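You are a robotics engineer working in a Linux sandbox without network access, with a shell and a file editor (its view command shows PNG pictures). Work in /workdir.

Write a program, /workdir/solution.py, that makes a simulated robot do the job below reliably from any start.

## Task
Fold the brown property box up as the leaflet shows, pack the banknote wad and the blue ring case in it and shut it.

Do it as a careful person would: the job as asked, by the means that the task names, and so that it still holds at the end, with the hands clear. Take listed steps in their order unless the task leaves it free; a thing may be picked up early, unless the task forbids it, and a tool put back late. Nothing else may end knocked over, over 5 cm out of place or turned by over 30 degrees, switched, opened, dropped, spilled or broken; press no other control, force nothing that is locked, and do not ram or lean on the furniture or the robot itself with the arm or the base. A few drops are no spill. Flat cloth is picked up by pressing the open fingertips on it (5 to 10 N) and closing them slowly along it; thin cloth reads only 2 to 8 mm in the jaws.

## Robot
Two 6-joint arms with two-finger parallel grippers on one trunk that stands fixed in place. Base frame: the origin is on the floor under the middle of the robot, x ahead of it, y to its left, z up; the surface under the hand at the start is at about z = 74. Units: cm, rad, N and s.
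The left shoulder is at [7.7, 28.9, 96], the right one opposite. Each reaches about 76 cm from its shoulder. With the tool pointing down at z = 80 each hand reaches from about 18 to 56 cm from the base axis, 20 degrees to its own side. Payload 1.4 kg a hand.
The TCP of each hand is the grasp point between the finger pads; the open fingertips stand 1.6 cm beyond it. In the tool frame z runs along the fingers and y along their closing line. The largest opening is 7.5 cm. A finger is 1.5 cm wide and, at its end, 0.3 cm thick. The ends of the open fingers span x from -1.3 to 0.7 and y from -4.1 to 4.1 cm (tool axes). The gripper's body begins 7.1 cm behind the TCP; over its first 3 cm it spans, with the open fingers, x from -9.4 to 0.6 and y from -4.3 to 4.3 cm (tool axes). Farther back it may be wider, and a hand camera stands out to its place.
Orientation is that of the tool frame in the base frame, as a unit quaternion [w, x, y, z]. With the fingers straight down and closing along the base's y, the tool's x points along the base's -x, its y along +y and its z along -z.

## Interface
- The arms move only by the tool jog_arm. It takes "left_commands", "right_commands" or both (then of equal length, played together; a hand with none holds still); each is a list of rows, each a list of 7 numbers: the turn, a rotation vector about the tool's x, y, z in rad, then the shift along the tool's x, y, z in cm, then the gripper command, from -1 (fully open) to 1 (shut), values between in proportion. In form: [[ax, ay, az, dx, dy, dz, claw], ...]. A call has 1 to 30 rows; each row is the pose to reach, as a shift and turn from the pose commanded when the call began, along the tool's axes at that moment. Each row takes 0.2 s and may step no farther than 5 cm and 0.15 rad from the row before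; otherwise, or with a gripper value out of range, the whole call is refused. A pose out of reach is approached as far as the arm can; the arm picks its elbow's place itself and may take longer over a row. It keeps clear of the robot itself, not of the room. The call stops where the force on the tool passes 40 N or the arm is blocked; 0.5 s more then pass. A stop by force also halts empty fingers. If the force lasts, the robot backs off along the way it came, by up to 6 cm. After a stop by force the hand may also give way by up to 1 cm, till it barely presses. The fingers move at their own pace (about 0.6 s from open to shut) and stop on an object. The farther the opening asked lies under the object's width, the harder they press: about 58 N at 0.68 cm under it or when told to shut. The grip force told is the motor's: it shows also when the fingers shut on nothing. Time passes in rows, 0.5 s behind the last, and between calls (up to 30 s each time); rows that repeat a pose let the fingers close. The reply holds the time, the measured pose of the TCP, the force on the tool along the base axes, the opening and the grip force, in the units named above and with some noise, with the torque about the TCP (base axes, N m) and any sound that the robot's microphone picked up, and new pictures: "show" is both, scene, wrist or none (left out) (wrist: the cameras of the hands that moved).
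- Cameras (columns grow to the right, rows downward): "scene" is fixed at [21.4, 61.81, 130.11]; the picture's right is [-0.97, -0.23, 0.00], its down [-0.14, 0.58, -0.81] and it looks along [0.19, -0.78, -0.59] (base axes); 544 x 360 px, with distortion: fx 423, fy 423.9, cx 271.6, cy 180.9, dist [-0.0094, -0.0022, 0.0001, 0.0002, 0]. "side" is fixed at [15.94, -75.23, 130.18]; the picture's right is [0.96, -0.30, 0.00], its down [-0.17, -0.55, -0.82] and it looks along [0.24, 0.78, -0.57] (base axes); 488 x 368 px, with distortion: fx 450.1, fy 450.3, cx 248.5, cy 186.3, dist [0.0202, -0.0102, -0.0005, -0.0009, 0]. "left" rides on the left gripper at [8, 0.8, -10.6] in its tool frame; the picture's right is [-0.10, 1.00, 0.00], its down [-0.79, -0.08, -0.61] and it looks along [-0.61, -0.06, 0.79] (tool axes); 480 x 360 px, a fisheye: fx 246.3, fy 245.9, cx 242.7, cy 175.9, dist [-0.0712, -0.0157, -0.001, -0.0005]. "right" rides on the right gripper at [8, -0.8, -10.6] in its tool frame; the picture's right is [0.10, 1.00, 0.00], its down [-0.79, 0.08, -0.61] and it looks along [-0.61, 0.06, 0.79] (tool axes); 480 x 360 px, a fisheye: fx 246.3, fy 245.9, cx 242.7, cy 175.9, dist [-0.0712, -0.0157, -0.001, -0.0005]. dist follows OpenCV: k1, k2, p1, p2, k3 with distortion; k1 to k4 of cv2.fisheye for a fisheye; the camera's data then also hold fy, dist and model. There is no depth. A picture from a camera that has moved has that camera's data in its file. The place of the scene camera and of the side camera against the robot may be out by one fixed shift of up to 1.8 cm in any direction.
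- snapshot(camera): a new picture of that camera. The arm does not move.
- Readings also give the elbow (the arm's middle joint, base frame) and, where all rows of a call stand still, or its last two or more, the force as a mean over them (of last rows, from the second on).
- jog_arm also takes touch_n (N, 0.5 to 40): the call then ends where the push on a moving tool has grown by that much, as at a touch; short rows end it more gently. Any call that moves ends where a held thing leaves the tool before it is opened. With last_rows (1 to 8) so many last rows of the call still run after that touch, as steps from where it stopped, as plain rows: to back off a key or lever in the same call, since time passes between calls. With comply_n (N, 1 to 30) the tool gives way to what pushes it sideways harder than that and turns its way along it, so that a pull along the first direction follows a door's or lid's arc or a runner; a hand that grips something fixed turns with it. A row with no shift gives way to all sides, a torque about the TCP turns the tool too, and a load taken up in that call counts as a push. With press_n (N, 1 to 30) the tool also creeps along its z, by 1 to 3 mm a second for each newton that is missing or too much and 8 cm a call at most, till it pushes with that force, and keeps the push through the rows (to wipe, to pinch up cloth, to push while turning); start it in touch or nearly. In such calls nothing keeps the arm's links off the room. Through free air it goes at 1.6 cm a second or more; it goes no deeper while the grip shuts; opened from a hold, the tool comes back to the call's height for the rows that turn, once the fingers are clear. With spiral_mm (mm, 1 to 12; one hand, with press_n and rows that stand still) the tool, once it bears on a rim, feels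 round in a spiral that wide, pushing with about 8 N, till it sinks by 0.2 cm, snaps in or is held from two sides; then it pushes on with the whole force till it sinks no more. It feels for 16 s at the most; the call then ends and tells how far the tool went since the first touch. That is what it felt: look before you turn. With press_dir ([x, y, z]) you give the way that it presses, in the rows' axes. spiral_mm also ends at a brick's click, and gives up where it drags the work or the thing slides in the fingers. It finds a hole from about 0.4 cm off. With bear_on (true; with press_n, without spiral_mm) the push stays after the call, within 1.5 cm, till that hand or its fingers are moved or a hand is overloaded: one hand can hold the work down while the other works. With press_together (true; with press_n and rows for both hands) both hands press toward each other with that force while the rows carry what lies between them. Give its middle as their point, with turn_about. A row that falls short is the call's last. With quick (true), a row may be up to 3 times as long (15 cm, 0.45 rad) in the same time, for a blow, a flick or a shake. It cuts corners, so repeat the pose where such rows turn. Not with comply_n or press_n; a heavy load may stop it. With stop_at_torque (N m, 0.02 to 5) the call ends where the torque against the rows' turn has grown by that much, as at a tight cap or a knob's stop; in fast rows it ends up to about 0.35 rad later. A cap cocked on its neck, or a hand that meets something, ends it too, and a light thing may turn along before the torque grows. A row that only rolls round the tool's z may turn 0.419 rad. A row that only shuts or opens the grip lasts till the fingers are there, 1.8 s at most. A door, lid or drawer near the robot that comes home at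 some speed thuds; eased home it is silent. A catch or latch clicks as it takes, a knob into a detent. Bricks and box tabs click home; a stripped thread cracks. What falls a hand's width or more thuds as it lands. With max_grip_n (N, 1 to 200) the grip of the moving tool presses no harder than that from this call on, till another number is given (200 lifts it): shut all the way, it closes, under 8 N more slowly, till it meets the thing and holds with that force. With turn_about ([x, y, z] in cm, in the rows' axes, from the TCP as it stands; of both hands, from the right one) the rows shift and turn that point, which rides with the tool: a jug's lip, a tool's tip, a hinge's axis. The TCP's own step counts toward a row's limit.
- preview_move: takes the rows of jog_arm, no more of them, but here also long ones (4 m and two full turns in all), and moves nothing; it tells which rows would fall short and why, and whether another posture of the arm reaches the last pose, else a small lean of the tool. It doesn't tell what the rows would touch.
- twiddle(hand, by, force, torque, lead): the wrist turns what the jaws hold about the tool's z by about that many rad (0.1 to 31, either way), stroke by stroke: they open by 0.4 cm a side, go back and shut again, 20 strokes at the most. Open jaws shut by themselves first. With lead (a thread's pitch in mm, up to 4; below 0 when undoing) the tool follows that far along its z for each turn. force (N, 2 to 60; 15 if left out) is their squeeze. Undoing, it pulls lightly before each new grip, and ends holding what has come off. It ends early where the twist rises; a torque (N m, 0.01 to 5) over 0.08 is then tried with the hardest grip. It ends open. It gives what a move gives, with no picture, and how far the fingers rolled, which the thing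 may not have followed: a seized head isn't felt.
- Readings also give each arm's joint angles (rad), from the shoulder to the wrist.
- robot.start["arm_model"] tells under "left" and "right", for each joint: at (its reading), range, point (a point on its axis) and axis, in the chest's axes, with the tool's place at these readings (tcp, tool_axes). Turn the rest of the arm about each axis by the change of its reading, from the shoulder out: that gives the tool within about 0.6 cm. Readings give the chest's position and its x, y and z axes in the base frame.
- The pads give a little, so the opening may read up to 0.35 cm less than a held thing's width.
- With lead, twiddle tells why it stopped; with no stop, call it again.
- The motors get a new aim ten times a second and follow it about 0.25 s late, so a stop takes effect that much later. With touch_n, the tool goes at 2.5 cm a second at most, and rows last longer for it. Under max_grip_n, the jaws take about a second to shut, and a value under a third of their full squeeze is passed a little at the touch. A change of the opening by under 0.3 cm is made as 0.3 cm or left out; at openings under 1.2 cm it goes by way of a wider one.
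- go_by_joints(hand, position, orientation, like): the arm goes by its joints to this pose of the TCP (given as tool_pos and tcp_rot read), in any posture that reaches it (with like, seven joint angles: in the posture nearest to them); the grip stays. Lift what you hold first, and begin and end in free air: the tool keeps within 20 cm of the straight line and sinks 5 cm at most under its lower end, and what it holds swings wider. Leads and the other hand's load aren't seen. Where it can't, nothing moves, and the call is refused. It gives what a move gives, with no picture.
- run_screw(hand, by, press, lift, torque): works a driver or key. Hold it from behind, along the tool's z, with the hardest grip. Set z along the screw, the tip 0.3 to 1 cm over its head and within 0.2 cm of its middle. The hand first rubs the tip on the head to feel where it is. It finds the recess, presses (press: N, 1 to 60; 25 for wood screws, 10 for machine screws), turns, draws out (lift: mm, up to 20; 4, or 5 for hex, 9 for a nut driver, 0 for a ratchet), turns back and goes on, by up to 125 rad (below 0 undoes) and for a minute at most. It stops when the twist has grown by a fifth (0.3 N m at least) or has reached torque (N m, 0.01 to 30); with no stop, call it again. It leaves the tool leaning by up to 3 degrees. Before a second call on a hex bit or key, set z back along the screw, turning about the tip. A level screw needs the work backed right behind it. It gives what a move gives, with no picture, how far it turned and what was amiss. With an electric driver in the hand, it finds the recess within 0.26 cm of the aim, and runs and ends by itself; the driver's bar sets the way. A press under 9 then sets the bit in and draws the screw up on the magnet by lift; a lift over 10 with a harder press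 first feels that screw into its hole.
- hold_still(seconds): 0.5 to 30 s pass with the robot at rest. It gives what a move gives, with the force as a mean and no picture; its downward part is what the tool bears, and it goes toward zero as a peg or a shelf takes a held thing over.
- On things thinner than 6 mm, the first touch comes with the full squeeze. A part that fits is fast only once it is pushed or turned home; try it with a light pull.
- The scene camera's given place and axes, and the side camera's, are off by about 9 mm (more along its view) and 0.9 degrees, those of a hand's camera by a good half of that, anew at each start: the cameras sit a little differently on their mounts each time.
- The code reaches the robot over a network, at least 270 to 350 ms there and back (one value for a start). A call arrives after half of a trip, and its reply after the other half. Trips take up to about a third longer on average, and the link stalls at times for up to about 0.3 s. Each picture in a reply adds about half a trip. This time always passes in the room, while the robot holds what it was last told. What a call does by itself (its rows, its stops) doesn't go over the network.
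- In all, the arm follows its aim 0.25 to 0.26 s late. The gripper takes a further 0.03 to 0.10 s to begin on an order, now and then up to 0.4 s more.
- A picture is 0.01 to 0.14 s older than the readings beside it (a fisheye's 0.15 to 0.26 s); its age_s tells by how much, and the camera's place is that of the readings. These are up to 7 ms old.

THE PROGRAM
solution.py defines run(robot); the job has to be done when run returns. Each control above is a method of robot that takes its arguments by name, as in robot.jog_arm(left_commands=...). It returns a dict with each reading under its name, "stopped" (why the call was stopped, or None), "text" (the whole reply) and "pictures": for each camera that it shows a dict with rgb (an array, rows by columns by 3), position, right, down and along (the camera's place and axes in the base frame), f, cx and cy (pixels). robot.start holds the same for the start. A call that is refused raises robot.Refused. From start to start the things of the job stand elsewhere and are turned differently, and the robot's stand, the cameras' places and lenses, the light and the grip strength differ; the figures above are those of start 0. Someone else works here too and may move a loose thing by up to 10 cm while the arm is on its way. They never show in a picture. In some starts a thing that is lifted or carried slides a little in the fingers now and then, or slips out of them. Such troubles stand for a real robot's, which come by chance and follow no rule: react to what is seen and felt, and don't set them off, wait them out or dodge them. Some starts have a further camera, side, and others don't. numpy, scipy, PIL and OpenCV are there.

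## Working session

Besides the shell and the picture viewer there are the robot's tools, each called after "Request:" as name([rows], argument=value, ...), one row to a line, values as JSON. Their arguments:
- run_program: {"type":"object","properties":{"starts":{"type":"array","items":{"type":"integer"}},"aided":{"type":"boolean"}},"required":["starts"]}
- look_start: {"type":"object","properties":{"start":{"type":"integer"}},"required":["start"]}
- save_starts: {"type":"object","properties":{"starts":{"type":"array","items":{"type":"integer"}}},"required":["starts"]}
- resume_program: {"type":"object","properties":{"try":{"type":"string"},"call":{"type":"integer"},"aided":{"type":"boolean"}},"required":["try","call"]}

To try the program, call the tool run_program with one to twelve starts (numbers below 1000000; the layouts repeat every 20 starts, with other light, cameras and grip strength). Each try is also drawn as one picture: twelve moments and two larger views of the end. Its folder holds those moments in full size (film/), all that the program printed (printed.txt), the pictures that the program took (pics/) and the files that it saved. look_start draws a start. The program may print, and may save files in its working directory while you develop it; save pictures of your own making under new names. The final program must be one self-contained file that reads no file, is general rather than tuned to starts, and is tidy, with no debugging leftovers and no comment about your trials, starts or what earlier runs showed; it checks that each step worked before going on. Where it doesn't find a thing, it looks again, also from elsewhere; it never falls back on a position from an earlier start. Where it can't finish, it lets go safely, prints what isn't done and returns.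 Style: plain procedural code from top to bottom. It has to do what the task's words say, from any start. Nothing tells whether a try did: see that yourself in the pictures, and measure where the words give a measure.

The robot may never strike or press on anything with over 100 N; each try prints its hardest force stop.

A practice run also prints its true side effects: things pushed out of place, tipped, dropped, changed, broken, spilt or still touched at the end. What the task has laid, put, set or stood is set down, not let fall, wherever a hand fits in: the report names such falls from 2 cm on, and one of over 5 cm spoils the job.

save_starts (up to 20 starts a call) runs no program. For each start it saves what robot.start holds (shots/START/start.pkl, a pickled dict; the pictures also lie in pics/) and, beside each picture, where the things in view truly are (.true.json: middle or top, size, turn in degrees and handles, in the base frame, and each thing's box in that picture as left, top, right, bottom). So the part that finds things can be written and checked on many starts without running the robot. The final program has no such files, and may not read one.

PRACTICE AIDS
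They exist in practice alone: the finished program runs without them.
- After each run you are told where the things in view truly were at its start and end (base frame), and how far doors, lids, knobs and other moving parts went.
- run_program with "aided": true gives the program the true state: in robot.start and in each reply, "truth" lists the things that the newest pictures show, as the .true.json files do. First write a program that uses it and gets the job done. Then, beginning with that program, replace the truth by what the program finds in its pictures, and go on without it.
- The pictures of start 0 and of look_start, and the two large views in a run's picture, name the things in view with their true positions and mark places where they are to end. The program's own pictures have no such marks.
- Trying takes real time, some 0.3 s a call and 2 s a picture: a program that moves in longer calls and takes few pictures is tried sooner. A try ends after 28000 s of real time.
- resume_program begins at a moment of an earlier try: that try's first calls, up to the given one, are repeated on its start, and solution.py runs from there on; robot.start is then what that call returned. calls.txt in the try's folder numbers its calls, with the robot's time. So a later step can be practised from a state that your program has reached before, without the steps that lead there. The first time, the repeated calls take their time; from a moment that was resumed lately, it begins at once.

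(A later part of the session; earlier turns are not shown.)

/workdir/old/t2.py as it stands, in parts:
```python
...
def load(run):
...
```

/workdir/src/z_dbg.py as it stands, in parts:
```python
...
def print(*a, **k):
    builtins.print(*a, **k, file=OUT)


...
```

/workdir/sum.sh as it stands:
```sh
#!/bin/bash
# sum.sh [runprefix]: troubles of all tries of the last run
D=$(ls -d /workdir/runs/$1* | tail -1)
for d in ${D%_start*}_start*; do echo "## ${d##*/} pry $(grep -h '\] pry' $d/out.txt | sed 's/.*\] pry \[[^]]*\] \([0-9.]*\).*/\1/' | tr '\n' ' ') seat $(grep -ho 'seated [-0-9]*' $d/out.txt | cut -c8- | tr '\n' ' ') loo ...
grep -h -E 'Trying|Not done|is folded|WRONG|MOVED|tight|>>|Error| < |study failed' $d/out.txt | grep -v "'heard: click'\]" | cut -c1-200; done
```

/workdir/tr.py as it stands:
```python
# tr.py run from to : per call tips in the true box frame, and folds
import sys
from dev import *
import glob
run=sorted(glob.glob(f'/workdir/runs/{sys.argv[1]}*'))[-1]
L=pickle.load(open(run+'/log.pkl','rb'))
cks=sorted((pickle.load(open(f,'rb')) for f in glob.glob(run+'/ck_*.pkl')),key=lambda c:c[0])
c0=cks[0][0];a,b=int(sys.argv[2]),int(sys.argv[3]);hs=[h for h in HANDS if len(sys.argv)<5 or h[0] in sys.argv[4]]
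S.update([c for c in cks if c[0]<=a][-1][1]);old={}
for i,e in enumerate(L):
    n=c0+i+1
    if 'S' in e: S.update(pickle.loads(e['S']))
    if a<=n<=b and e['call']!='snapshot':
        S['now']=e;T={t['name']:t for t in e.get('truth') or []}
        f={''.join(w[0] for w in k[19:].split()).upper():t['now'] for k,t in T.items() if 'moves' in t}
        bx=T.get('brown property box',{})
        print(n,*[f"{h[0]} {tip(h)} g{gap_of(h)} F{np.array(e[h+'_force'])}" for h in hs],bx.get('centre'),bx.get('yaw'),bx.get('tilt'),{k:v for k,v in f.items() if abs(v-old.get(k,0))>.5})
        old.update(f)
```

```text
truly, parts that move: brown property box right front ear turns from 90 (shut) to 0 (open) degrees: -0 at the start, -0 to 168.3 on the way, 89.4 at the end; brown property box right inner wall turns from 90 (shut) to 0 (open) degrees: -0 at the start, -0 to 108.7 on the way, 84.8 at the end; brown property box left inner wall turns from 90 (shut) to 0 (open) degrees: -0 at the start, -0 to 105.9 on the way, 88.4 at the end; brown property box left lid wing turns from 90 (shut) to 0 (open) degrees: 0 at the start, -26.6 to 172 on the way, 103.3 at the end; brown property box right wall top turns from 90 (shut) to 0 (open) degrees: -0 at the start, -0.3 to 96.5 on the way, 94.4 at the end; brown property box left back ear turns from 90 (shut) to 0 (open) degrees: 0 at the start, -23 to 167.2 on the way, 89.9 at the end; brown property box right outer wall turns from 90 (shut) to 0 (open) degrees: -0 at the start, -0.2 to 90.6 on the way, 89.5 at the end; brown property box left wall top turns from 90 (shut) to 0 (open) degrees: -0 at the start, -0 to 103.4 on the way, 90.7 at the end

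start 619: the program ran to its end; ended at 1067 s after 487 calls; force stops 0; side effects: none; picture: runs/084_start619/film.png
truly, at the start (base frame, cm): brown property box middle [33.8, 8.6, 74.1], turned -126.0 degrees; banknote wad middle [46.7, 34.5, 74.9], turned -122.0 degrees; brown property box inside top [34.1, 8.4, 74.2], turned -126.0 degrees; blue ring case middle [39.9, -29.4, 75.2], turned 78.0 degrees; brown property box right back ear middle [33.4, -4.0, 74.1], turned to 0.0 degrees (shut 90.0, open 0.0); brown property box right lid wing middle [39.9, -7.8, 74.1], turned to 0.0 degrees (shut 90.0, open 0.0); brown property box right wall top middle [25.6, -2.5, 74.1], turned to -0.0 degrees (shut 90.0, open 0.0); brown property box right inner wall middle [24.0, -4.6, 74.1], turned to -0.0 degrees (shut 90.0, open 0.0); brown property box right outer wall middle [27.2, -0.3, 74.1], turned to -0.0 degrees (shut 90.0, open 0.0); brown property box left front ear middle [34.2, 21.3, 74.1], turned to -0.0 degrees (shut 90.0, open 0.0); brown property box back wall middle [39.7, 4.3, 74.1], turned to -0.0 degrees (shut 90.0, open 0.0); brown property box lid middle [45.5, 0.0, 74.1], turned to -0.0 degrees (shut 90.0, open 0.0); brown property box left outer wall middle [40.4, 17.6, 74.1], turned to -0.0 degrees (shut 90.0, open 0.0); brown property box left wall top middle [42.0, 19.8, 74.1], turned to -0.0 degrees (shut 90.0, open 0.0); brown property box left inner wall middle [43.6, 21.9, 74.1], turned to -0.0 degrees (shut 90.0, open 0.0); brown property box right front ear middle [21.8, 4.5, 74.1], turned to -0.0 degrees (shut 90.0, open 0.0)
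truly, at the end (base frame, cm): brown property box left wall top middle [40.9, 11.8, 79.1], turned to 95.2 degrees (shut 90.0, open 0.0); brown property box left outer wall middle [40.9, 12.1, 76.6], turned to 89.5 degrees (shut 90.0, open 0.0); brown property box left inner wall middle [41.0, 11.6, 76.6], turned to 84.0 degrees (shut 90.0, open 0.0); brown property box left lid wing middle [41.1, 10.8, 77.1], turned to 103.3 degrees (shut 90.0, open 0.0); brown property box lid middle [42.7, 3.7, 78.9], turned to 91.2 degrees (shut 90.0, open 0.0); brown property box front wall middle [37.9, 2.6, 76.6], turned to 89.2 degrees (shut 90.0, open 0.0); brown property box tuck flap middle [38.1, 2.6, 76.5], turned to 88.2 degrees (shut 90.0, open 0.0); brown property box right wall top middle [44.4, -4.5, 79.1], turned to 90.0 degrees (shut 90.0, open 0.0); brown property box right outer wall middle [44.5, -4.8, 76.6], turned to 89.5 degrees (shut 90.0, open 0.0); brown property box right inner wall middle [44.4, -4.3, 76.7], turned to 89.2 degrees (shut 90.0, open 0.0); brown property box back wall middle [47.4, 4.7, 76.6], turned to 91.2 degrees (shut 90.0, open 0.0); brown property box right lid wing middle [44.2, -3.5, 77.1], turned to 103.3 degrees (shut 90.0, open 0.0)
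truly, parts that move: brown property box right back ear turns from 90 (shut) to 0 (open) degrees: 0 at the start, -23 to 172 on the way, 89.4 at the end; brown property box right lid wing turns from 90 (shut) to 0 (open) degrees: 0 at the start, 0 to 172 on the way, 103.3 at the end; brown property box right wall top turns from 90 (shut) to 0 (open) degrees: -0 at the start, -0.3 to 92.9 on the way, 90 at the end; brown property box right inner wall turns from 90 (shut) to 0 (open) degrees: -0 at the start, -0 to 108.5 on the way, 89.2 at the end; brown property box right outer wall turns from 90 (shut) to 0 (open) degrees: -0 at the start, -0.1 to 90.7 on the way, 89.5 at the end; brown property box left front ear turns from 90 (shut) to 0 (open) degrees: -0 at the start, -0 to 171.9 on the way, 89.4 at the end; brown property box back wall turns from 90 (shut) to 0 (open) degrees: -0 at the start, -0 to 151.5 on the way, 91.2 at the end; brown property box lid turns from 90 (shut) to 0 (open) degrees: -0 at the start, -5 to 91.3 on the way, 91.2 at the end

start 623: the program ran to its end; ended at 1057 s after 477 calls; force stops 0; side effects: none; picture: runs/084_start623/film.png
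truly, at the start (base frame, cm): brown property box middle [27.3, -19.1, 74.1], turned -101.0 degrees; banknote wad middle [36.7, 18.1, 74.9], turned 76.0 degrees; brown property box inside top [27.7, -19.1, 74.2], turned -101.0 degrees; blue ring case middle [39.7, -41.8, 75.2], turned 79.0 degrees; brown property box left inner wall middle [30.6, -2.9, 74.1], turned to -0.0 degrees (shut 90.0, open 0.0); brown property box left wall top middle [30.1, -5.5, 74.1], turned to -0.0 degrees (shut 90.0, open 0.0); brown property box left outer wall middle [29.5, -8.2, 74.1], turned to -0.0 degrees (shut 90.0, open 0.0); brown property box left front ear middle [22.3, -7.4, 74.1], turned to -0.0 degrees (shut 90.0, open 0.0); brown property box left back ear middle [36.4, -10.3, 74.1], turned to 0.0 degrees (shut 90.0, open 0.0); brown property box right inner wall middle [24.1, -35.2, 74.1], turned to -0.0 degrees (shut 90.0, open 0.0); brown property box right wall top middle [24.6, -32.6, 74.1], turned to -0.0 degrees (shut 90.0, open 0.0); brown property box right outer wall middle [25.2, -29.9, 74.1], turned to -0.0 degrees (shut 90.0, open 0.0); brown property box right back ear middle [32.3, -30.7, 74.1], turned to 0.0 degrees (shut 90.0, open 0.0); brown property box right front ear middle [18.3, -27.9, 74.1], turned to -0.0 degrees (shut 90.0, open 0.0); brown property box front wall middle [20.2, -17.6, 74.1], turned to 0.0 degrees (shut 90.0, open 0.0); brown property box right lid wing middle [39.9, -31.3, 74.1], turned to 0.0 degrees (shut 90.0, open 0.0)
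truly, at the end (base frame, cm): brown property box left wall top middle [39.6, 12.0, 79.1], turned to 93.7 degrees (shut 90.0, open 0.0); brown property box left outer wall middle [39.5, 12.2, 76.6], turned to 89.5 degrees (shut 90.0, open 0.0); brown property box left inner wall middle [39.7, 11.7, 76.6], turned to 85.5 degrees (shut 90.0, open 0.0); brown property box left lid wing middle [39.8, 11.0, 77.1], turned to 103.3 degrees (shut 90.0, open 0.0); brown property box lid middle [41.5, 3.8, 78.9], turned to 91.2 degrees (shut 90.0, open 0.0); brown property box front wall middle [36.7, 2.7, 76.6], turned to 89.2 degrees (shut 90.0, open 0.0); brown property box tuck flap middle [36.9, 2.8, 76.5], turned to 88.3 degrees (shut 90.0, open 0.0); brown property box right wall top middle [43.3, -4.3, 79.1], turned to 92.6 degrees (shut 90.0, open 0.0); brown property box right outer wall middle [43.4, -4.6, 76.6], turned to 89.5 degrees (shut 90.0, open 0.0); brown property box back wall middle [46.1, 4.9, 76.6], turned to 91.3 degrees (shut 90.0, open 0.0); brown property box right inner wall middle [43.3, -4.1, 76.6], turned to 86.6 degrees (shut 90.0, open 0.0); brown property box right lid wing middle [43.0, -3.3, 77.1], turned to 103.3 degrees (shut 90.0, open 0.0); property box leaflet middle [65.5, -8.5, 87.3], turned -98.0 degrees
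truly, parts that move: brown property box left inner wall turns from 90 (shut) to 0 (open) degrees: -0 at the start, -0 to 108.5 on the way, 85.5 at the end; brown property box left wall top turns from 90 (shut) to 0 (open) degrees: -0 at the start, -0 to 103.1 on the way, 93.7 at the end; brown property box left outer wall turns from 90 (shut) to 0 (open) degrees: -0 at the start, -0 to 90.6 on the way, 89.5 at the end; brown property box left front ear turns from 90 (shut) to 0 (open) degrees: -0 at the start, -0 to 171.9 on the way, 89.4 at the end; brown property box left back ear turns from 90 (shut) to 0 (open) degrees: 0 at the start, -24.2 to 170.3 on the way, 89.5 at the end; brown property box right inner wall turns from 90 (shut) to 0 (open) degrees: -0 at the start, -0 to 108.6 on the way, 86.6 at the end; brown property box right wall top turns from 90 (shut) to 0 (open) degrees: -0 at the start, -0.3 to 94.7 on the way, 92.6 at the end; brown property box right outer wall turns from 90 (shut) to 0 (open) degrees: -0 at the start, -0.1 to 90.6 on the way, 89.5 at the end
```

```bash
cd /workdir && ./final.py old/solution_084.py; cp -r src old/src_084; ./sum.sh | sed 's/; the commanded pose.*//' | uniq | cut -c1-190; grep -h -E 'packed \(' runs/084*/out.txt | cut -c1-80 | tr '\n' ';' | sed 's/packed (array//g; s/  */ /g'
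```

```text
unused [] twice set()
block_shape undefined set() unused {'angles'}
lines 2024 long []
## 084_start505 pry 22 32  seat -14 0  looks 28 minq 0.84
[333] >> ['stopped in row 1 (right hand): the held thing left the tool
The box is folded, packed and shut.
## 084_start515 pry 37  seat 0 -14  looks 27 minq 0.84
The box is folded, packed and shut.
## 084_start601 pry 37  seat -14 0  looks 26 minq 0.80
The box is folded, packed and shut.
## 084_start604 pry 15 22  seat -14 -14  looks 27 minq 0.79
The box is folded, packed and shut.
## 084_start605 pry 37  seat -14 0  looks 27 minq 0.89
The box is folded, packed and shut.
## 084_start608 pry 18 27  seat -14 -14  looks 27 minq 0.87
The box is folded, packed and shut.
## 084_start612 pry 37  seat -14 0  looks 27 minq 0.86
The box is folded, packed and shut.
## 084_start614 pry 22 27  seat -14 0  looks 27 minq 0.81
[402] >> ["right hand out of reach, approached as far as the arm can: row 1 (row 1: the arm can't take that pose from this posture; short by 0.0 cm and 0.052 rad)"]
The box is folded, packed and shut.
## 084_start617 pry 37  seat -14 0  looks 26 minq 0.79
The box is folded, packed and shut.
## 084_start618 pry 27 27  seat -14 -14  looks 27 minq 0.80
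The box is folded, packed and shut.
## 084_start619 pry 18 37  seat -14 0  looks 27 minq 0.84
The box is folded, packed and shut.
## 084_start623 pry 22 37  seat -14 0  looks 28 minq 0.84
The box is folded, packed and shut.
[399] ([-0.06, 2.84, 89.5 ]), 75.1, 0);[419] ([ 0.32, -3.47, 90.61]), 75.4, 0);[363] ([-0.11, 2.89, 90.02]), 75.1, 0);[383] ([ 0.37, -3.29, 88.78]), 75.4, 0);[368] ([ 0.35, 2.99, -90.24]), 75.1, 0);[388] ([ 0.52, -3.3 , 89.88]), 75.4, 0);[386] ([ -0.06, 2.97, -90.5 ]), 75.1, 0);[406] ([ 0.28, -3.32, 90.39]), 75.4, 0);[382] ([ 0.19, 3.05, 89.75]), 75.1, 0);[402] ([ 0.36, -3.47, 89.51]), 75.4, 0);[376] ([ 0.15, 3.1 , -91.76]), 75.1, 0);[396] ([ 0.58, -3.19, 91.12]), 75.4, 0);[370] ([-0.09, 2.99, 90.14]), 75.1, 0);[390] ([ 0.32, -3.34, 88.75]), 75.4, 0);[383] ([ 0.09, 2.9 , -90.52]), 75.1, 0);[404] ([ 1.45, -2.79, 95.24]), 75.4, 0);[356] ([ -0.12, 2.95, -91.39]), 75.1, 0);[376] ([ 0.14, -3.4 , 89.76]), 75.4, 0);[389] ([ -0.16, 3.02, -90.49]), 75.1, 0);[409] ([ 0.21, -3.17, 91.75]), 75.4, 0);[387] ([ -0.46, 3.04, -90.5 ]), 75.1, 0);[407] ([ 0.48, -3.17, 92.39]), 75.4, 0);[377] ([-0.16, 3.07, 89.5 ]), 75.1, 0);[397] ([ 0.08, -3.52, 90.39]), 75.4, 0);
```

```bash
cd /workdir && python3 tr.py 084_start614 388 408 r | cut -c1-130; grep -E '^\[(39[0-9]|40[0-9])\]' runs/084_start614/out.txt | cut -c1-220; python3 - <<'E'
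import pickle
L=pickle.load(open('/workdir/runs/084_start614/log.pkl','rb'))
for i in range(399,405): print(i+1,L[i]['call'],L[i].get('right_joint angles'),L[i].get('t'))
print(L[401]['text'][:600])
import numpy as np
st=pickle.load(open('/workdir/shots/14/start.pkl','rb'));print(st['arm_model']['right']['range'])
E
sed -n 401,404p runs/084_start614/calls.txt | cut -c1-600
```

```text
389 r [  5.95 -44.03   5.18] g7.51 F[-1.2  1.5  3.3] [37.7, -0.6, 74.1] -90.0 0 {'LWT': 93.6, 'LFE': 89.4, 'LOW': 89.5, 'LIW': 85.
390 r [  5.84 -44.16   0.65] g7.51 F[0.4 0.3 2.8] [37.7, -0.6, 74.1] -90.0 0 {}
391 r [  5.9  -44.12   0.65] g4.55 F[1.6 0.1 2.3] [37.7, -0.6, 74.1] -90.0 0 {}
392 r [  5.74 -44.01   1.66] g4.55 F[ 2.7 -1.5 -3.5] [37.7, -0.6, 74.1] -90.0 0 {}
393 r [ -1.07 -17.89   1.78] g4.52 F[ 1.9 -1.  -0.5] [37.7, -0.6, 74.1] -90.0 0 {'BW': 89.3}
394 r [ -1.19 -17.98   1.61] g4.52 F[-4.6 -3.6  0.3] [37.7, -0.6, 74.1] -90.0 0 {}
399 r [ -0.86 -18.09   1.73] g4.52 F[-1.7  0.   2.2] [37.7, -0.6, 74.1] -90.0 0 {'RFE': 89.4}
400 r [-0.04 -3.63  7.82] g4.52 F[-3.4 -3.3  0.3] [37.7, -0.6, 74.1] -90.0 0 {}
401 r [ 0.84 -2.72  1.79] g4.52 F[-2.8 -3.3  7.6] [37.7, -0.6, 74.1] -90.0 0 {}
402 r [ 1.05 -2.7   1.94] g4.52 F[-0.9 -0.5  0.2] [37.7, -0.6, 74.1] -90.0 0 {}
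403 r [ 0.99 -2.64  1.94] g5.31 F[ 0.8  0.2 -0.1] [37.7, -0.6, 74.1] -90.0 0 {}
404 r [-0.   -3.79  9.05] g5.31 F[ 0.4 -0.1 -1.5] [37.7, -0.6, 74.1] -90.0 0 {}
405 r [ -8.32 -31.07  13.76] g7.51 F[-1.4  1.1  3.2] [37.7, -0.6, 74.1] -90.0 0 {}
406 r [ -8.28 -30.4   14.49] g7.51 F[-4.6 -2.1 -2. ] [37.7, -0.6, 74.1] -90.0 0 {}
407 r [  5.15 -14.35  13.06] g6.5 F[-7.   2.   0.1] [37.7, -0.6, 74.1] -90.0 0 {}
408 r [ 5.07 -7.15  9.13] g0.12 F[0.5 0.  2.3] [37.8, -0.6, 74.1] -90.0 0 {'RLW': 0.5}
[391] grip  | r tip [  5.9  -44.12   0.65] err [ 0.02 -0.07  0.05] gap 4.55
[392] carry [  5.74 -44.01   1.66] 4.55 (array([  6.19, -43.94,  83.5 ]), 76.2, 1)
[393] carry [ -1.01 -18.04   1.78] 4.52 (array([ -0.38, -18.  ,  91.24]), 75.3, 0)
[398] see q0.90  err [ 0.06 -0.03  0.05] 
[400] carry [-0.14 -3.31  7.81] 4.52 (array([ 0.55, -3.4 , 91.5 ]), 81.4, 0)
[401] carry [ 0.78 -2.46  1.79] 4.52 (array([ 1.54, -2.59, 91.5 ]), 75.5, 2)
[401] down  | r tip [ 0.78 -2.46  1.79] err [0.68 0.84 1.19] gap 4.52
[402] >> ["right hand out of reach, approached as far as the arm can: row 1 (row 1: the arm can't take that pose from this posture; short by 0.0 cm and 0.052 rad)"]
[404] packed (array([ 1.45, -2.79, 95.24]), 75.4, 0)
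[406] == before close_box_l 
[408] pinched box [37.8, -0.6, 74.1] y0 t0  | r tip [ 5.09 -6.99  9.13] err [ 0.09  0.01 -0.02] gap 0.12
400 jog_arm [0.815, 0.384, 0.0, 1.993, 0.325, 1.984, 0.752] 862.1
401 jog_arm [0.822, 0.545, 0.0, 2.066, 0.042, 1.995, 0.752] 864.7
402 jog_arm [0.82, 0.543, 0.0, 2.065, 0.038, 1.998, 0.75] 866.5
403 jog_arm [0.822, 0.543, 0.0, 2.065, 0.038, 1.998, 0.75] 868.2
404 jog_arm [0.817, 0.312, 0.0, 2.066, 0.253, 1.997, 0.749] 870.2
405 jog_arm [0.066, -0.068, 0.0, 2.217, 0.92, 1.557, -0.888] 874.2
t: 866.5
left_tool_pos: [29.83, 31.12, 90.86]
left_tcp_rot: [0.011, 0.472, 0.882, 0.016]
left_force: [-3.5, -0.7, -0.5]
left_mean force: [-3.51, -0.13, -1.4]
left_ft_torque: [0.01, -0.11, 0.04]
left_finger_gap: 7.45
left_finger_force: 0.0
left_joint angles: [0.11, -0.017, 0.0, 2.131, 0.997, 1.592, -0.873]
left_elbow: [7.51, 29.8, 122.42]
right_tool_pos: [37.47, -2.33, 78.09]
right_tcp_rot: [0.314, 0.019, 0.949, 0.023]
right_force: [-0.9, -0.5, 0.2]
right_mean force: [-0.54, -0.41, -0.17]
right_ft_torque: [-0.01, -0.01, -0.07]
right_finger_gap: 4.52
right_finger_force: 16.1
right_joint angles: 
[[-2.58309, 3.01942], [-1.53589, 2.05949], [0.0, 0.0], [0.03491, 3.05433], [-1.53589, 1.53589], [0.03491, 3.10669], [-2.05949, 2.05949]]
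401 864.7 s jog_arm
402 866.5 s jog_arm
403 868.2 s jog_arm
404 870.2 s jog_arm
```

```bash
cd /workdir && cat > jumps.py <<'E'
# things that moved while no hand was near
import pickle,glob,sys,numpy as np
for run in sorted(f for a in sys.argv[1:] for f in glob.glob(f'runs/{a}*/log.pkl')):
    L=pickle.load(open(run,'rb'));last={}
    for i,e in enumerate(L):
        for t in e.get('truth') or []:
            if t['name'] in('banknote wad','blue ring case','brown property box','property box leaflet') and 'left_tool_pos' in e:
                c=np.array(t['centre']);d=min(np.linalg.norm(c-e[h+'_tool_pos']) for h in('left','right'))
                if t['name'] in last:
                    c0,d0,i0,g0=last[t['name']];g=min(e['left_finger_gap'],e['right_finger_gap'])
                    box='box' in t['name']
                    if np.linalg.norm(c-c0)>1.5 and (min(g,g0)>1 if box else min(d,d0)>3 and i-i0<4) and t.get('tilt',0)<10: print(run.split('/')[1],t['name'],i0+1,i+1,c0,c,round(d0),round(d))
                last[t['name']]=(c,d,i,min(e['left_finger_gap'],e['right_finger_gap']))
E
python3 jumps.py 07 08; grep -l 'MOVED' runs/*/out.txt; ls runs/*/log.pkl | wc -l;  for d in runs/08[134]*; do echo -n "${d##*/}:$(grep -c '\] item' $d/out.txt) "; done
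```

```text
070_start1 banknote wad 173 174 [37.7  3.7 75.3] [39.6  7.8 75.4] 14 13
070_start1 blue ring case 173 174 [38.  -3.1 75.5] [41.8  1.4 75.5] 9 9
071_start12 banknote wad 25 27 [36.2 35.5 74.9] [41.4 33.1 74.9] 14 8
071_start12 banknote wad 27 28 [41.4 33.1 74.9] [43.2 32.3 74.9] 8 8
072_start29 blue ring case 34 36 [ 50.2 -18.7  75.2] [ 49.9 -12.9  75.2] 13 8
072_start29 blue ring case 36 37 [ 49.9 -12.9  75.2] [ 50.9 -11.7  75.2] 8 7
072_start29 banknote wad 450 451 [38.8  3.6 75.3] [40.6  7.8 75.4] 13 13
072_start29 blue ring case 450 451 [38.5 -2.9 75.5] [42.1  1.4 75.5] 8 9
072_start31 banknote wad 389 390 [45.4 40.  74.9] [49.3 46.1 74.9] 6 8
072_start31 banknote wad 490 491 [37.2  3.1 75.3] [39.5  7.1 75.3] 13 13
072_start31 blue ring case 490 491 [37.8 -3.4 75.5] [41.8  1.  75.5] 9 9
072_start34 banknote wad 451 452 [39.   3.7 75.2] [41.3  7.8 75.3] 13 13
072_start34 blue ring case 451 452 [39.  -2.9 75.4] [43.   1.4 75.5] 9 9
074_start34 banknote wad 165 166 [39.5  3.4 75.2] [41.5  7.7 75.3] 13 13
074_start34 blue ring case 165 166 [39.5 -3.1 75.5] [43.2  1.4 75.5] 9 8
074_start34 banknote wad 183 184 [41.6  7.7 75.1] [42.2  0.7 75.1] 11 12
074_start34 blue ring case 183 184 [43.2  1.4 75.4] [43.1 -5.7 75.4] 7 8
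074_start34 brown property box 185 186 [42.1 -2.3 74.1] [ 43.6 -12.6  74.1] 11 28
074_start34 banknote wad 185 186 [42.2  0.7 75.1] [ 45.7 -10.   75.1] 12 31
074_start34 blue ring case 185 186 [43.1 -5.7 75.4] [ 42.3 -15.6  75.4] 7 25
074_start34 brown property box 187 188 [ 43.6 -12.6  74.1] [43.9 -7.6 74.1] 28 18
074_start34 banknote wad 187 188 [ 45.7 -10.   75.1] [46.8 -6.2 75.1] 31 19
074_start34 blue ring case 187 188 [ 42.3 -15.6  75.4] [41.4 -9.9 75.4] 25 16
074_start34 brown property box 193 194 [43.9 -7.6 74.1] [46.5 -5.6 74.1] 18 22
074_start34 banknote wad 193 194 [46.8 -6.2 75.1] [49.8 -4.7 75.1] 19 22
074_start34 blue ring case 193 194 [41.4 -9.9 75.4] [43.7 -7.2 75.4] 16 20
075_start100 banknote wad 438 439 [38.1  2.6 75.3] [40.4  6.7 75.3] 12 12
075_start100 blue ring case 438 439 [38.2 -3.6 75.5] [42.1  0.8 75.5] 8 8
075_start101 banknote wad 440 441 [38.2  3.9 75.3] [40.1  7.9 75.3] 13 13
075_start101 blue ring case 440 441 [38.8 -2.6 75.5] [42.4  1.7 75.5] 9 9
075_start103 banknote wad 450 451 [37.8  3.3 75.2] [39.9  7.2 75.3] 14 14
075_start103 blue ring case 450 451 [38.7 -3.3 75.5] [42.4  1.1 75.5] 10 10
075_start107 banknote wad 378 379 [43.1  2.9 81.2] [43.   3.  75.1] 3 3
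075_start107 banknote wad 448 449 [44.   3.4 75.3] [41.2  7.4 75.2] 13 13
075_start107 blue ring case 448 449 [44.1 -3.  75.5] [42.9  1.3 75.4] 8 8
075_start108 banknote wad 445 446 [41.7  3.4 75.2] [41.   7.5 75.2] 14 13
075_start108 blue ring case 445 446 [42.2 -3.  75.4] [43.   1.4 75.4] 10 9
075_start112 banknote wad 376 377 [43.7 39.4 74.9] [34.9 41.1 74.9] 5 9
075_start112 banknote wad 469 470 [38.1  2.8 75.2] [40.1  7.2 75.2] 13 13
075_start112 blue ring case 469 470 [38.  -3.8 75.5] [41.5  0.8 75.4] 8 8
075_start115 banknote wad 480 481 [38.8  2.4 75.3] [41.2  6.4 75.3] 13 13
075_start115 blue ring case 480 481 [39.3 -4.  75.5] [43.1  0.3 75.5] 8 8
075_start116 banknote wad 456 457 [44.7  1.3 75.1] [43.3  2.9 75.1] 15 15
075_start116 blue ring case 456 457 [44.9 -5.3 75.4] [43.8 -3.7 75.4] 11 11
075_start116 banknote wad 499 500 [43.7  3.  75.3] [40.6  6.7 75.2] 13 13
075_start116 blue ring case 499 500 [44.2 -3.7 75.5] [42.7  0.4 75.4] 8 8
075_start118 banknote wad 25 27 [46.9 32.8 74.9] [44.  27.  74.9] 13 8
075_start118 banknote wad 542 543 [38.   3.1 75.2] [40.   7.1 75.2] 12 13
075_start118 blue ring case 542 543 [38.1 -3.2 75.5] [41.7  1.1 75.4] 8 8
075_start22 brown property box 446 447 [37.5 -1.6 74.1] [37.5 -8.6 74.1] 18 13
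075_start22 brown property box 447 448 [37.5 -8.6 74.1] [ 40.2 -11.   74.1] 13 12
075_start22 brown property box 484 485 [ 40.2 -11.   74.1] [ 39.6 -18.1  74.1] 19 14
075_start22 brown property box 485 486 [ 39.6 -18.1  74.1] [ 41.6 -20.4  74.1] 14 12
075_start22 brown property box 553 554 [ 41.6 -20.4  74.1] [ 40.5 -27.9  74.1] 19 14
075_start22 brown property box 554 555 [ 40.5 -27.9  74.1] [ 41.6 -29.3  74.1] 14 13
075_start25 banknote wad 448 449 [38.8  2.9 75.3] [40.7  7.  75.3] 13 13
075_start25 blue ring case 448 449 [38.8 -3.6 75.5] [42.5  0.7 75.5] 8 9
075_start30 banknote wad 25 27 [50.8 20.9 74.9] [48.5 26.2 74.9] 14 8
075_start30 banknote wad 27 28 [48.5 26.2 74.9] [47.1 29.2 74.9] 8 10
075_start30 banknote wad 459 460 [38.5  2.2 75.3] [40.2  6.4 75.2] 13 13
075_start30 blue ring case 459 460 [38.9 -4.1 75.5] [42.3  0.4 75.5] 8 8
076_start115 banknote wad 551 552 [39.1  2.3 75.2] [41.2  6.4 75.2] 13 13
076_start115 blue ring case 551 552 [39.6 -4.  75.5] [43.   0.4 75.5] 8 8
076_start116 blue ring case 437 439 [ 44.9 -39.6  75.2] [ 49.6 -37.3  75.2] 14 9
076_start116 blue ring case 439 440 [ 49.6 -37.3  75.2] [ 52.1 -36.1  75.2] 9 10
076_start116 banknote wad 498 500 [44.9  1.8 76.3] [46.4  1.1 75.1] 10 16
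076_start116 banknote wad 561 562 [47.9  2.6 76. ] [44.6  2.7 75.7] 15 15
076_start116 blue ring case 561 562 [47.5 -4.2 76. ] [45.9 -4.  75.8] 11 10
076_start116 banknote wad 578 580 [44.7  2.9 76.8] [44.7  1.7 75.1] 14 19
076_start116 blue ring case 578 580 [46.4 -3.8 76.2] [47.  -5.  75.4] 10 22
076_start116 banknote wad 580 581 [44.7  1.7 75.1] [48.4 -1.3 75.1] 19 13
076_start116 blue ring case 580 581 [47.  -5.  75.4] [50.1 -8.1 75.4] 22 16
076_start116 banknote wad 581 582 [48.4 -1.3 75.1] [52.9 -1.7 75.1] 13 12
076_start116 blue ring case 581 582 [50.1 -8.1 75.4] [52.9 -8.8 75.4] 16 16
076_start118 banknote wad 575 576 [38.4  3.2 75.3] [40.1  7.4 75.2] 12 13
076_start118 blue ring case 575 576 [38.3 -3.3 75.5] [41.7  1.1 75.4] 7 8
076_start204 banknote wad 479 480 [38.4  3.  75.2] [40.3  7.1 75.3] 13 13
076_start204 blue ring case 479 480 [39.2 -3.1 75.5] [42.6  1.3 75.5] 8 8
076_start206 banknote wad 485 486 [38.2  3.4 75.1] [40.4  7.7 75.1] 13 13
076_start206 blue ring case 485 486 [38.2 -3.1 75.4] [41.9  1.3 75.4] 8 8
076_start207 banknote wad 425 426 [42.2 16.8 76.3] [43.2  1.8 81.3] 3 3
076_start207 banknote wad 426 427 [43.2  1.8 81.3] [43.1  1.8 75.1] 3 3
076_start207 banknote wad 496 497 [44.1  2.1 75.3] [41.3  6.3 75.2] 13 13
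076_start207 blue ring case 496 497 [44.2 -4.  75.5] [43.   0.4 75.4] 8 9
076_start213 banknote wad 25 27 [44.8 27.8 74.9] [47.4 33.  74.9] 15 9
076_start213 banknote wad 27 28 [47.4 33.  74.9] [48.3 34.6 74.9] 9 8
076_start213 banknote wad 391 392 [38.2  2.1 81.3] [38.4  2.1 75.1] 3 3
076_start213 banknote wad 490 491 [39.   3.  75.3] [40.6  6.5 75.3] 13 13
076_start213 blue ring case 490 491 [39.1 -3.4 75.5] [42.4  0.4 75.5] 8 9
076_start217 banknote wad 568 569 [39.   3.4 75.2] [40.6  7.7 75.3] 13 13
076_start217 blue ring case 568 569 [39.2 -3.2 75.5] [42.6  1.4 75.5] 9 9
076_start22 banknote wad 452 453 [38.   3.1 75.2] [39.6  7.3 75.3] 13 13
076_start22 blue ring case 452 453 [38.2 -3.6 75.5] [41.4  0.9 75.5] 8 8
079_start300 banknote wad 417 418 [38.2  3.8 75.3] [39.5  7.9 75.3] 13 13
079_start300 blue ring case 417 418 [38.5 -2.9 75.5] [41.7  1.5 75.5] 8 8
079_start302 banknote wad 423 424 [38.9  3.3 75.3] [40.5  7.5 75.3] 13 13
079_start302 blue ring case 423 424 [39.2 -3.5 75.5] [42.4  1.  75.5] 8 9
079_start303 banknote wad 485 486 [39.2  3.6 75.3] [40.9  7.9 75.3] 14 14
079_start303 blue ring case 485 486 [39.4 -2.6 75.5] [42.7  1.9 75.5] 10 10
079_start307 banknote wad 362 363 [41.2 17.2 76. ] [42.3  2.1 81.1] 3 3
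079_start307 banknote wad 363 364 [42.3  2.1 81.1] [42.4  2.1 75.1] 3 3
079_start307 banknote wad 433 434 [44.4  3.1 75.3] [41.6  7.1 75.2] 13 13
079_start307 blue ring case 433 434 [43.9 -3.1 75.5] [42.8  1.  75.4] 8 9
079_start308 banknote wad 448 449 [42.5  2.2 75.3] [41.6  6.6 75.3] 13 13
079_start308 blue ring case 448 449 [42.3 -4.1 75.5] [43.   0.5 75.5] 9 9
079_start309 blue ring case 392 394 [ 45.  -39.5  75.2] [ 50.1 -43.7  75.2] 14 9
079_start309 banknote wad 467 468 [38.3  2.9 75.3] [40.2  7.3 75.4] 13 13
079_start309 blue ring case 467 468 [38.2 -3.6 75.5] [42.   1.1 75.5] 8 9
079_start310 banknote wad 441 442 [38.8  3.2 75.3] [40.5  7.2 75.3] 13 13
079_start310 blue ring case 441 442 [39.4 -3.2 75.5] [42.6  1.1 75.5] 8 8
079_start311 banknote wad 351 352 [44.9 39.5 75.1] [35.8 18.  75.3] 3 3
079_start311 banknote wad 358 359 [35.8 18.  75.3] [36.9  2.9 80.5] 3 4
079_start311 banknote wad 359 360 [36.9  2.9 80.5] [37.   2.9 75.1] 4 4
079_start311 banknote wad 429 430 [37.9  3.4 75.3] [40.2  7.6 75.4] 13 13
079_start311 blue ring case 429 430 [38.6 -3.  75.5] [42.3  1.5 75.5] 9 9
079_start313 banknote wad 365 366 [37.9  2.5 81.1] [38.2  2.4 75.1] 3 3
079_start313 banknote wad 435 436 [39.1  2.8 75.3] [41.   7.1 75.4] 13 13
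079_start313 blue ring case 435 436 [39.2 -3.7 75.5] [42.6  0.9 75.5] 8 9
079_start315 banknote wad 450 451 [38.8  3.7 75.3] [41.   7.6 75.3] 13 13
079_start315 blue ring case 450 451 [39.3 -2.9 75.5] [43.2  1.3 75.5] 8 8
079_start316 banknote wad 445 446 [43.7  2.4 75.2] [41.   6.7 75.2] 13 13
079_start316 blue ring case 445 446 [43.6 -3.9 75.5] [42.5  0.6 75.4] 8 8
079_start319 banknote wad 441 442 [39.1  2.9 75.3] [41.   6.8 75.4] 13 12
079_start319 blue ring case 441 442 [39.3 -3.4 75.5] [42.7  0.8 75.5] 9 9
081_start1006 banknote wad 441 442 [38.9  3.1 75.3] [40.5  7.6 75.4] 13 13
081_start1006 blue ring case 441 442 [39.  -3.1 75.5] [42.2  1.5 75.5] 8 9
081_start1015 banknote wad 452 453 [38.3  2.7 75.3] [40.2  6.7 75.3] 13 13
081_start1015 blue ring case 452 453 [39.3 -3.8 75.5] [42.6  0.7 75.5] 8 8
081_start400 blue ring case 38 40 [ 37.3 -38.3  75.2] [ 39.  -32.4  75.2] 14 8
081_start400 blue ring case 40 41 [ 39.  -32.4  75.2] [ 39.5 -30.5  75.2] 8 8
081_start400 banknote wad 463 464 [37.3  2.5 75.3] [39.5  6.6 75.3] 13 13
081_start400 blue ring case 463 464 [37.7 -4.  75.5] [41.3  0.4 75.5] 8 8
081_start403 banknote wad 428 429 [39.2  3.  75.3] [40.9  7.5 75.3] 14 14
081_start403 blue ring case 428 429 [39.1 -3.7 75.5] [42.6  1.  75.5] 10 10
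081_start405 banknote wad 444 445 [39.5  3.  75.3] [41.5  7.2 75.4] 13 13
081_start405 blue ring case 444 445 [39.5 -3.4 75.5] [43.   1.1 75.5] 8 9
081_start409 banknote wad 426 427 [38.6  3.7 75.3] [40.5  7.9 75.4] 13 13
081_start409 blue ring case 426 427 [38.7 -2.9 75.5] [42.3  1.5 75.5] 8 8
081_start412 banknote wad 455 456 [37.8  2.7 75.1] [40.1  6.9 75.1] 13 13
081_start412 blue ring case 455 456 [37.8 -3.9 75.4] [41.5  0.5 75.4] 8 8
081_start413 banknote wad 365 366 [37.   2.7 81.3] [36.9  2.8 75.1] 3 3
081_start413 banknote wad 435 436 [38.6  3.7 75.3] [40.1  7.8 75.3] 13 13
081_start413 blue ring case 435 436 [38.4 -2.6 75.5] [41.6  1.7 75.5] 8 9
081_start415 banknote wad 427 428 [38.   3.2 75.3] [40.1  7.4 75.3] 13 13
081_start415 blue ring case 427 428 [38.1 -3.2 75.5] [41.9  1.3 75.5] 8 8
081_start416 banknote wad 433 434 [43.2  2.9 75.3] [40.5  6.8 75.3] 13 13
081_start416 blue ring case 433 434 [44.  -3.6 75.5] [43.   0.8 75.5] 8 8
081_start419 blue ring case 373 375 [ 46.2 -39.3  75.2] [ 43.8 -43.8  75.2] 14 7
081_start419 blue ring case 375 376 [ 43.8 -43.8  75.2] [ 41.9 -47.5  75.2] 7 9
081_start419 banknote wad 448 449 [39.7  3.3 75.3] [41.7  7.6 75.3] 13 12
081_start419 blue ring case 448 449 [39.7 -3.  75.5] [43.1  1.5 75.5] 9 9
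081_start435 banknote wad 25 27 [37.9 12.3 74.9] [32.9 14.9 74.9] 14 8
081_start435 banknote wad 29 30 [35.7 14.8 76.2] [34.1 15.  74.9] 4 6
081_start435 banknote wad 459 460 [39.1  2.8 75.3] [40.9  6.9 75.3] 13 13
081_start435 blue ring case 459 460 [39.4 -3.5 75.5] [42.8  0.9 75.5] 8 8
083_start502 banknote wad 23 24 [57.8 13.4 74.9] [53.8 15.8 74.9] 5 4
083_start502 blue ring case 378 379 [ 56.1 -44.6  75.2] [ 37.6 -18.9  75.8] 3 3
083_start502 blue ring case 385 386 [ 37.6 -18.9  75.8] [38.6 -4.3 80.8] 3 3
083_start502 blue ring case 386 387 [38.6 -4.3 80.8] [39.1 -3.8 75.5] 3 3
083_start502 banknote wad 436 437 [38.4  2.7 75.3] [40.3  7.1 75.4] 13 13
083_start502 blue ring case 436 437 [39.8 -3.1 75.5] [43.1  1.8 75.5] 9 9
083_start503 blue ring case 372 373 [ 39.6 -42.   75.2] [ 38.3 -18.6  75.2] 4 4
083_start503 blue ring case 379 380 [ 38.2 -18.6  75.2] [39.  -4.2 80.3] 4 4
083_start503 blue ring case 380 381 [39.  -4.2 80.3] [40.3 -3.4 75.5] 4 4
083_start503 blue ring case 381 382 [40.3 -3.4 75.5] [ 38.4 -18.9  75.2] 4 4
083_start503 blue ring case 382 383 [ 38.4 -18.9  75.2] [ 47.3 -39.3  75.2] 4 4
083_start503 banknote wad 464 465 [39.1  3.4 75.3] [40.9  7.4 75.3] 14 14
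083_start503 blue ring case 464 465 [39.2 -3.1 75.5] [42.5  1.1 75.5] 9 10
083_start505 banknote wad 25 27 [33.9 26.9 74.9] [31.4 31.  74.9] 14 8
083_start505 banknote wad 27 28 [31.4 31.  74.9] [29.5 34.4 74.9] 8 9
083_start507 banknote wad 368 369 [42.   1.9 81.2] [42.1  2.1 75.1] 3 3
083_start507 brown property box 391 392 [41.9 -0.8 74.1] [44.4 -8.3 74.1] 4 12
083_start507 banknote wad 391 392 [42.1  2.1 75.1] [44.5 -5.3 75.1] 6 14
083_start507 brown property box 409 410 [ 45.4 -13.2  82.1] [ 47.2 -26.8  74.1] 14 18
083_start507 banknote wad 409 410 [ 45.5 -16.1  77.3] [ 46.9 -32.3  75.1] 19 21
083_start510 banknote wad 25 27 [50.8 20.9 74.9] [48.3 26.3 74.9] 14 9
083_start510 blue ring case 403 404 [ 49.8 -38.1  75.2] [ 38.6 -18.5  75.3] 3 3
083_start510 blue ring case 410 411 [ 38.6 -18.5  75.3] [39.4 -3.9 80.3] 3 3
083_start510 blue ring case 411 412 [39.4 -3.9 80.3] [40.9 -2.8 75.6] 3 3
083_start510 blue ring case 412 413 [40.9 -2.8 75.6] [ 38.7 -18.5  75.2] 3 3
083_start510 blue ring case 413 414 [ 38.7 -18.5  75.2] [ 47.1 -39.4  75.2] 3 3
083_start510 banknote wad 495 496 [39.4  3.2 75.3] [41.   7.3 75.3] 13 13
083_start510 blue ring case 495 496 [39.9 -3.1 75.5] [43.2  1.3 75.5] 8 9
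083_start511 blue ring case 374 375 [ 46.3 -39.5  75.2] [ 38.8 -18.8  75.2] 4 4
083_start511 blue ring case 381 382 [ 38.8 -18.8  75.2] [39.7 -4.3 80.4] 4 4
083_start511 blue ring case 382 383 [39.7 -4.3 80.4] [41.  -3.6 75.5] 4 4
083_start511 blue ring case 383 384 [41.  -3.6 75.5] [ 38.6 -18.9  75.3] 4 4
083_start511 blue ring case 384 385 [ 38.6 -18.9  75.3] [ 47.9 -39.6  75.2] 4 4
083_start511 blue ring case 403 405 [ 48.9 -39.7  75.2] [ 47.4 -44.6  75.2] 15 7
083_start511 blue ring case 405 406 [ 47.4 -44.6  75.2] [ 49.1 -45.1  75.2] 7 6
083_start511 blue ring case 406 407 [ 49.1 -45.1  75.2] [ 49.3 -42.6  75.2] 6 4
083_start511 blue ring case 407 408 [ 49.3 -42.6  75.2] [ 48.  -45.7  75.2] 4 8
083_start511 banknote wad 478 479 [39.5  2.7 75.3] [41.5  6.8 75.3] 13 13
083_start511 blue ring case 478 479 [39.7 -3.7 75.5] [43.3  0.7 75.5] 9 9
083_start535 blue ring case 379 380 [ 37.  -39.3  75.2] [ 38.1 -18.   75.2] 3 3
083_start535 blue ring case 386 387 [ 38.1 -18.   75.2] [38.9 -3.2 80.1] 3 3
083_start535 blue ring case 387 388 [38.9 -3.2 80.1] [40.2 -2.5 75.5] 3 3
083_start535 blue ring case 388 389 [40.2 -2.5 75.5] [ 37.6 -17.9  75.2] 3 3
083_start535 blue ring case 389 390 [ 37.6 -17.9  75.2] [ 47.5 -39.2  75.3] 3 3
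083_start535 banknote wad 505 506 [39.1  3.7 75.3] [41.   7.5 75.4] 13 13
083_start535 blue ring case 505 506 [39.4 -2.9 75.5] [43.   1.2 75.5] 8 8
084_start505 banknote wad 466 467 [39.1  3.2 75.3] [41.1  7.5 75.3] 13 13
084_start505 blue ring case 466 467 [39.3 -3.1 75.5] [42.9  1.4 75.5] 8 9
084_start515 banknote wad 430 431 [37.9  3.4 75.3] [40.1  7.3 75.4] 13 13
084_start515 blue ring case 430 431 [38.3 -2.8 75.5] [42.1  1.5 75.5] 8 8
084_start601 banknote wad 435 436 [39.1  3.6 75.1] [41.1  7.6 75.1] 13 13
084_start601 blue ring case 435 436 [39.  -2.7 75.4] [42.5  1.4 75.4] 9 9
084_start604 banknote wad 358 360 [45.1 39.8 74.9] [38.8 42.2 74.9] 14 8
084_start604 banknote wad 360 361 [38.8 42.2 74.9] [36.5 43.1 74.9] 8 8
084_start604 banknote wad 453 454 [38.   3.5 75.2] [40.3  7.8 75.3] 13 13
084_start604 blue ring case 453 454 [38.2 -2.9 75.5] [42.1  1.7 75.5] 8 9
084_start605 banknote wad 449 450 [39.2  3.1 75.3] [41.1  7.  75.3] 13 13
084_start605 blue ring case 449 450 [39.2 -3.4 75.5] [42.8  0.7 75.5] 8 9
084_start608 banknote wad 443 444 [42.4  2.7 75.3] [41.3  6.8 75.3] 13 13
084_start608 blue ring case 443 444 [42.8 -3.6 75.5] [43.1  0.7 75.5] 9 9
084_start612 banknote wad 437 438 [37.9  2.4 75.3] [40.1  6.6 75.3] 13 13
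084_start612 blue ring case 437 438 [38.3 -3.9 75.5] [42.   0.5 75.5] 8 8
084_start614 banknote wad 23 25 [47.6 11.7 74.9] [46.3 13.2 74.9] 14 6
084_start614 banknote wad 25 26 [46.3 13.2 74.9] [44.  15.8 74.9] 6 6
084_start614 blue ring case 400 401 [38.2 -4.  81.4] [39.2 -3.2 75.5] 3 3
084_start614 banknote wad 452 453 [39.1  3.2 75.2] [41.1  7.4 75.3] 13 13
084_start614 blue ring case 452 453 [40.2 -2.6 75.5] [43.7  2.  75.5] 9 9
084_start617 banknote wad 423 424 [38.   2.3 75.3] [39.9  6.8 75.3] 13 13
084_start617 blue ring case 423 424 [38.1 -4.  75.5] [41.5  0.7 75.5] 9 9
084_start618 banknote wad 456 457 [37.7  3.1 75.3] [39.5  7.1 75.2] 12 13
084_start618 blue ring case 456 457 [37.9 -3.1 75.5] [41.3  1.1 75.5] 8 8
084_start619 banknote wad 454 455 [39.1  2.3 75.3] [41.6  6.6 75.3] 13 12
084_start619 blue ring case 454 455 [39.9 -3.9 75.5] [43.9  0.7 75.5] 9 9
084_start623 banknote wad 444 445 [38.5  2.6 75.3] [40.4  6.8 75.3] 14 14
084_start623 blue ring case 444 445 [38.6 -4.  75.5] [42.1  0.5 75.5] 10 10
runs/075_start101/out.txt
runs/076_start217/out.txt
165
081_start1006:8 081_start1015:6 081_start400:10 081_start403:6 081_start405:8 081_start409:8 081_start412:8 081_start413:8 081_start415:6 081_start416:8 081_start419:10 081_start435:9 083_start502:8 083_start503:7 083_start505:4 083_start507:8 083_start510:9 083_start511:11 083_start515:4 083_start535:8 084_start505:8 084_start515:6 084_start601:8 084_start604:8 084_start605:8 084_start608:8 084_start612:8 084_start614:8 084_start617:6 084_start618:8 084_start619:8 084_start623:6 
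```

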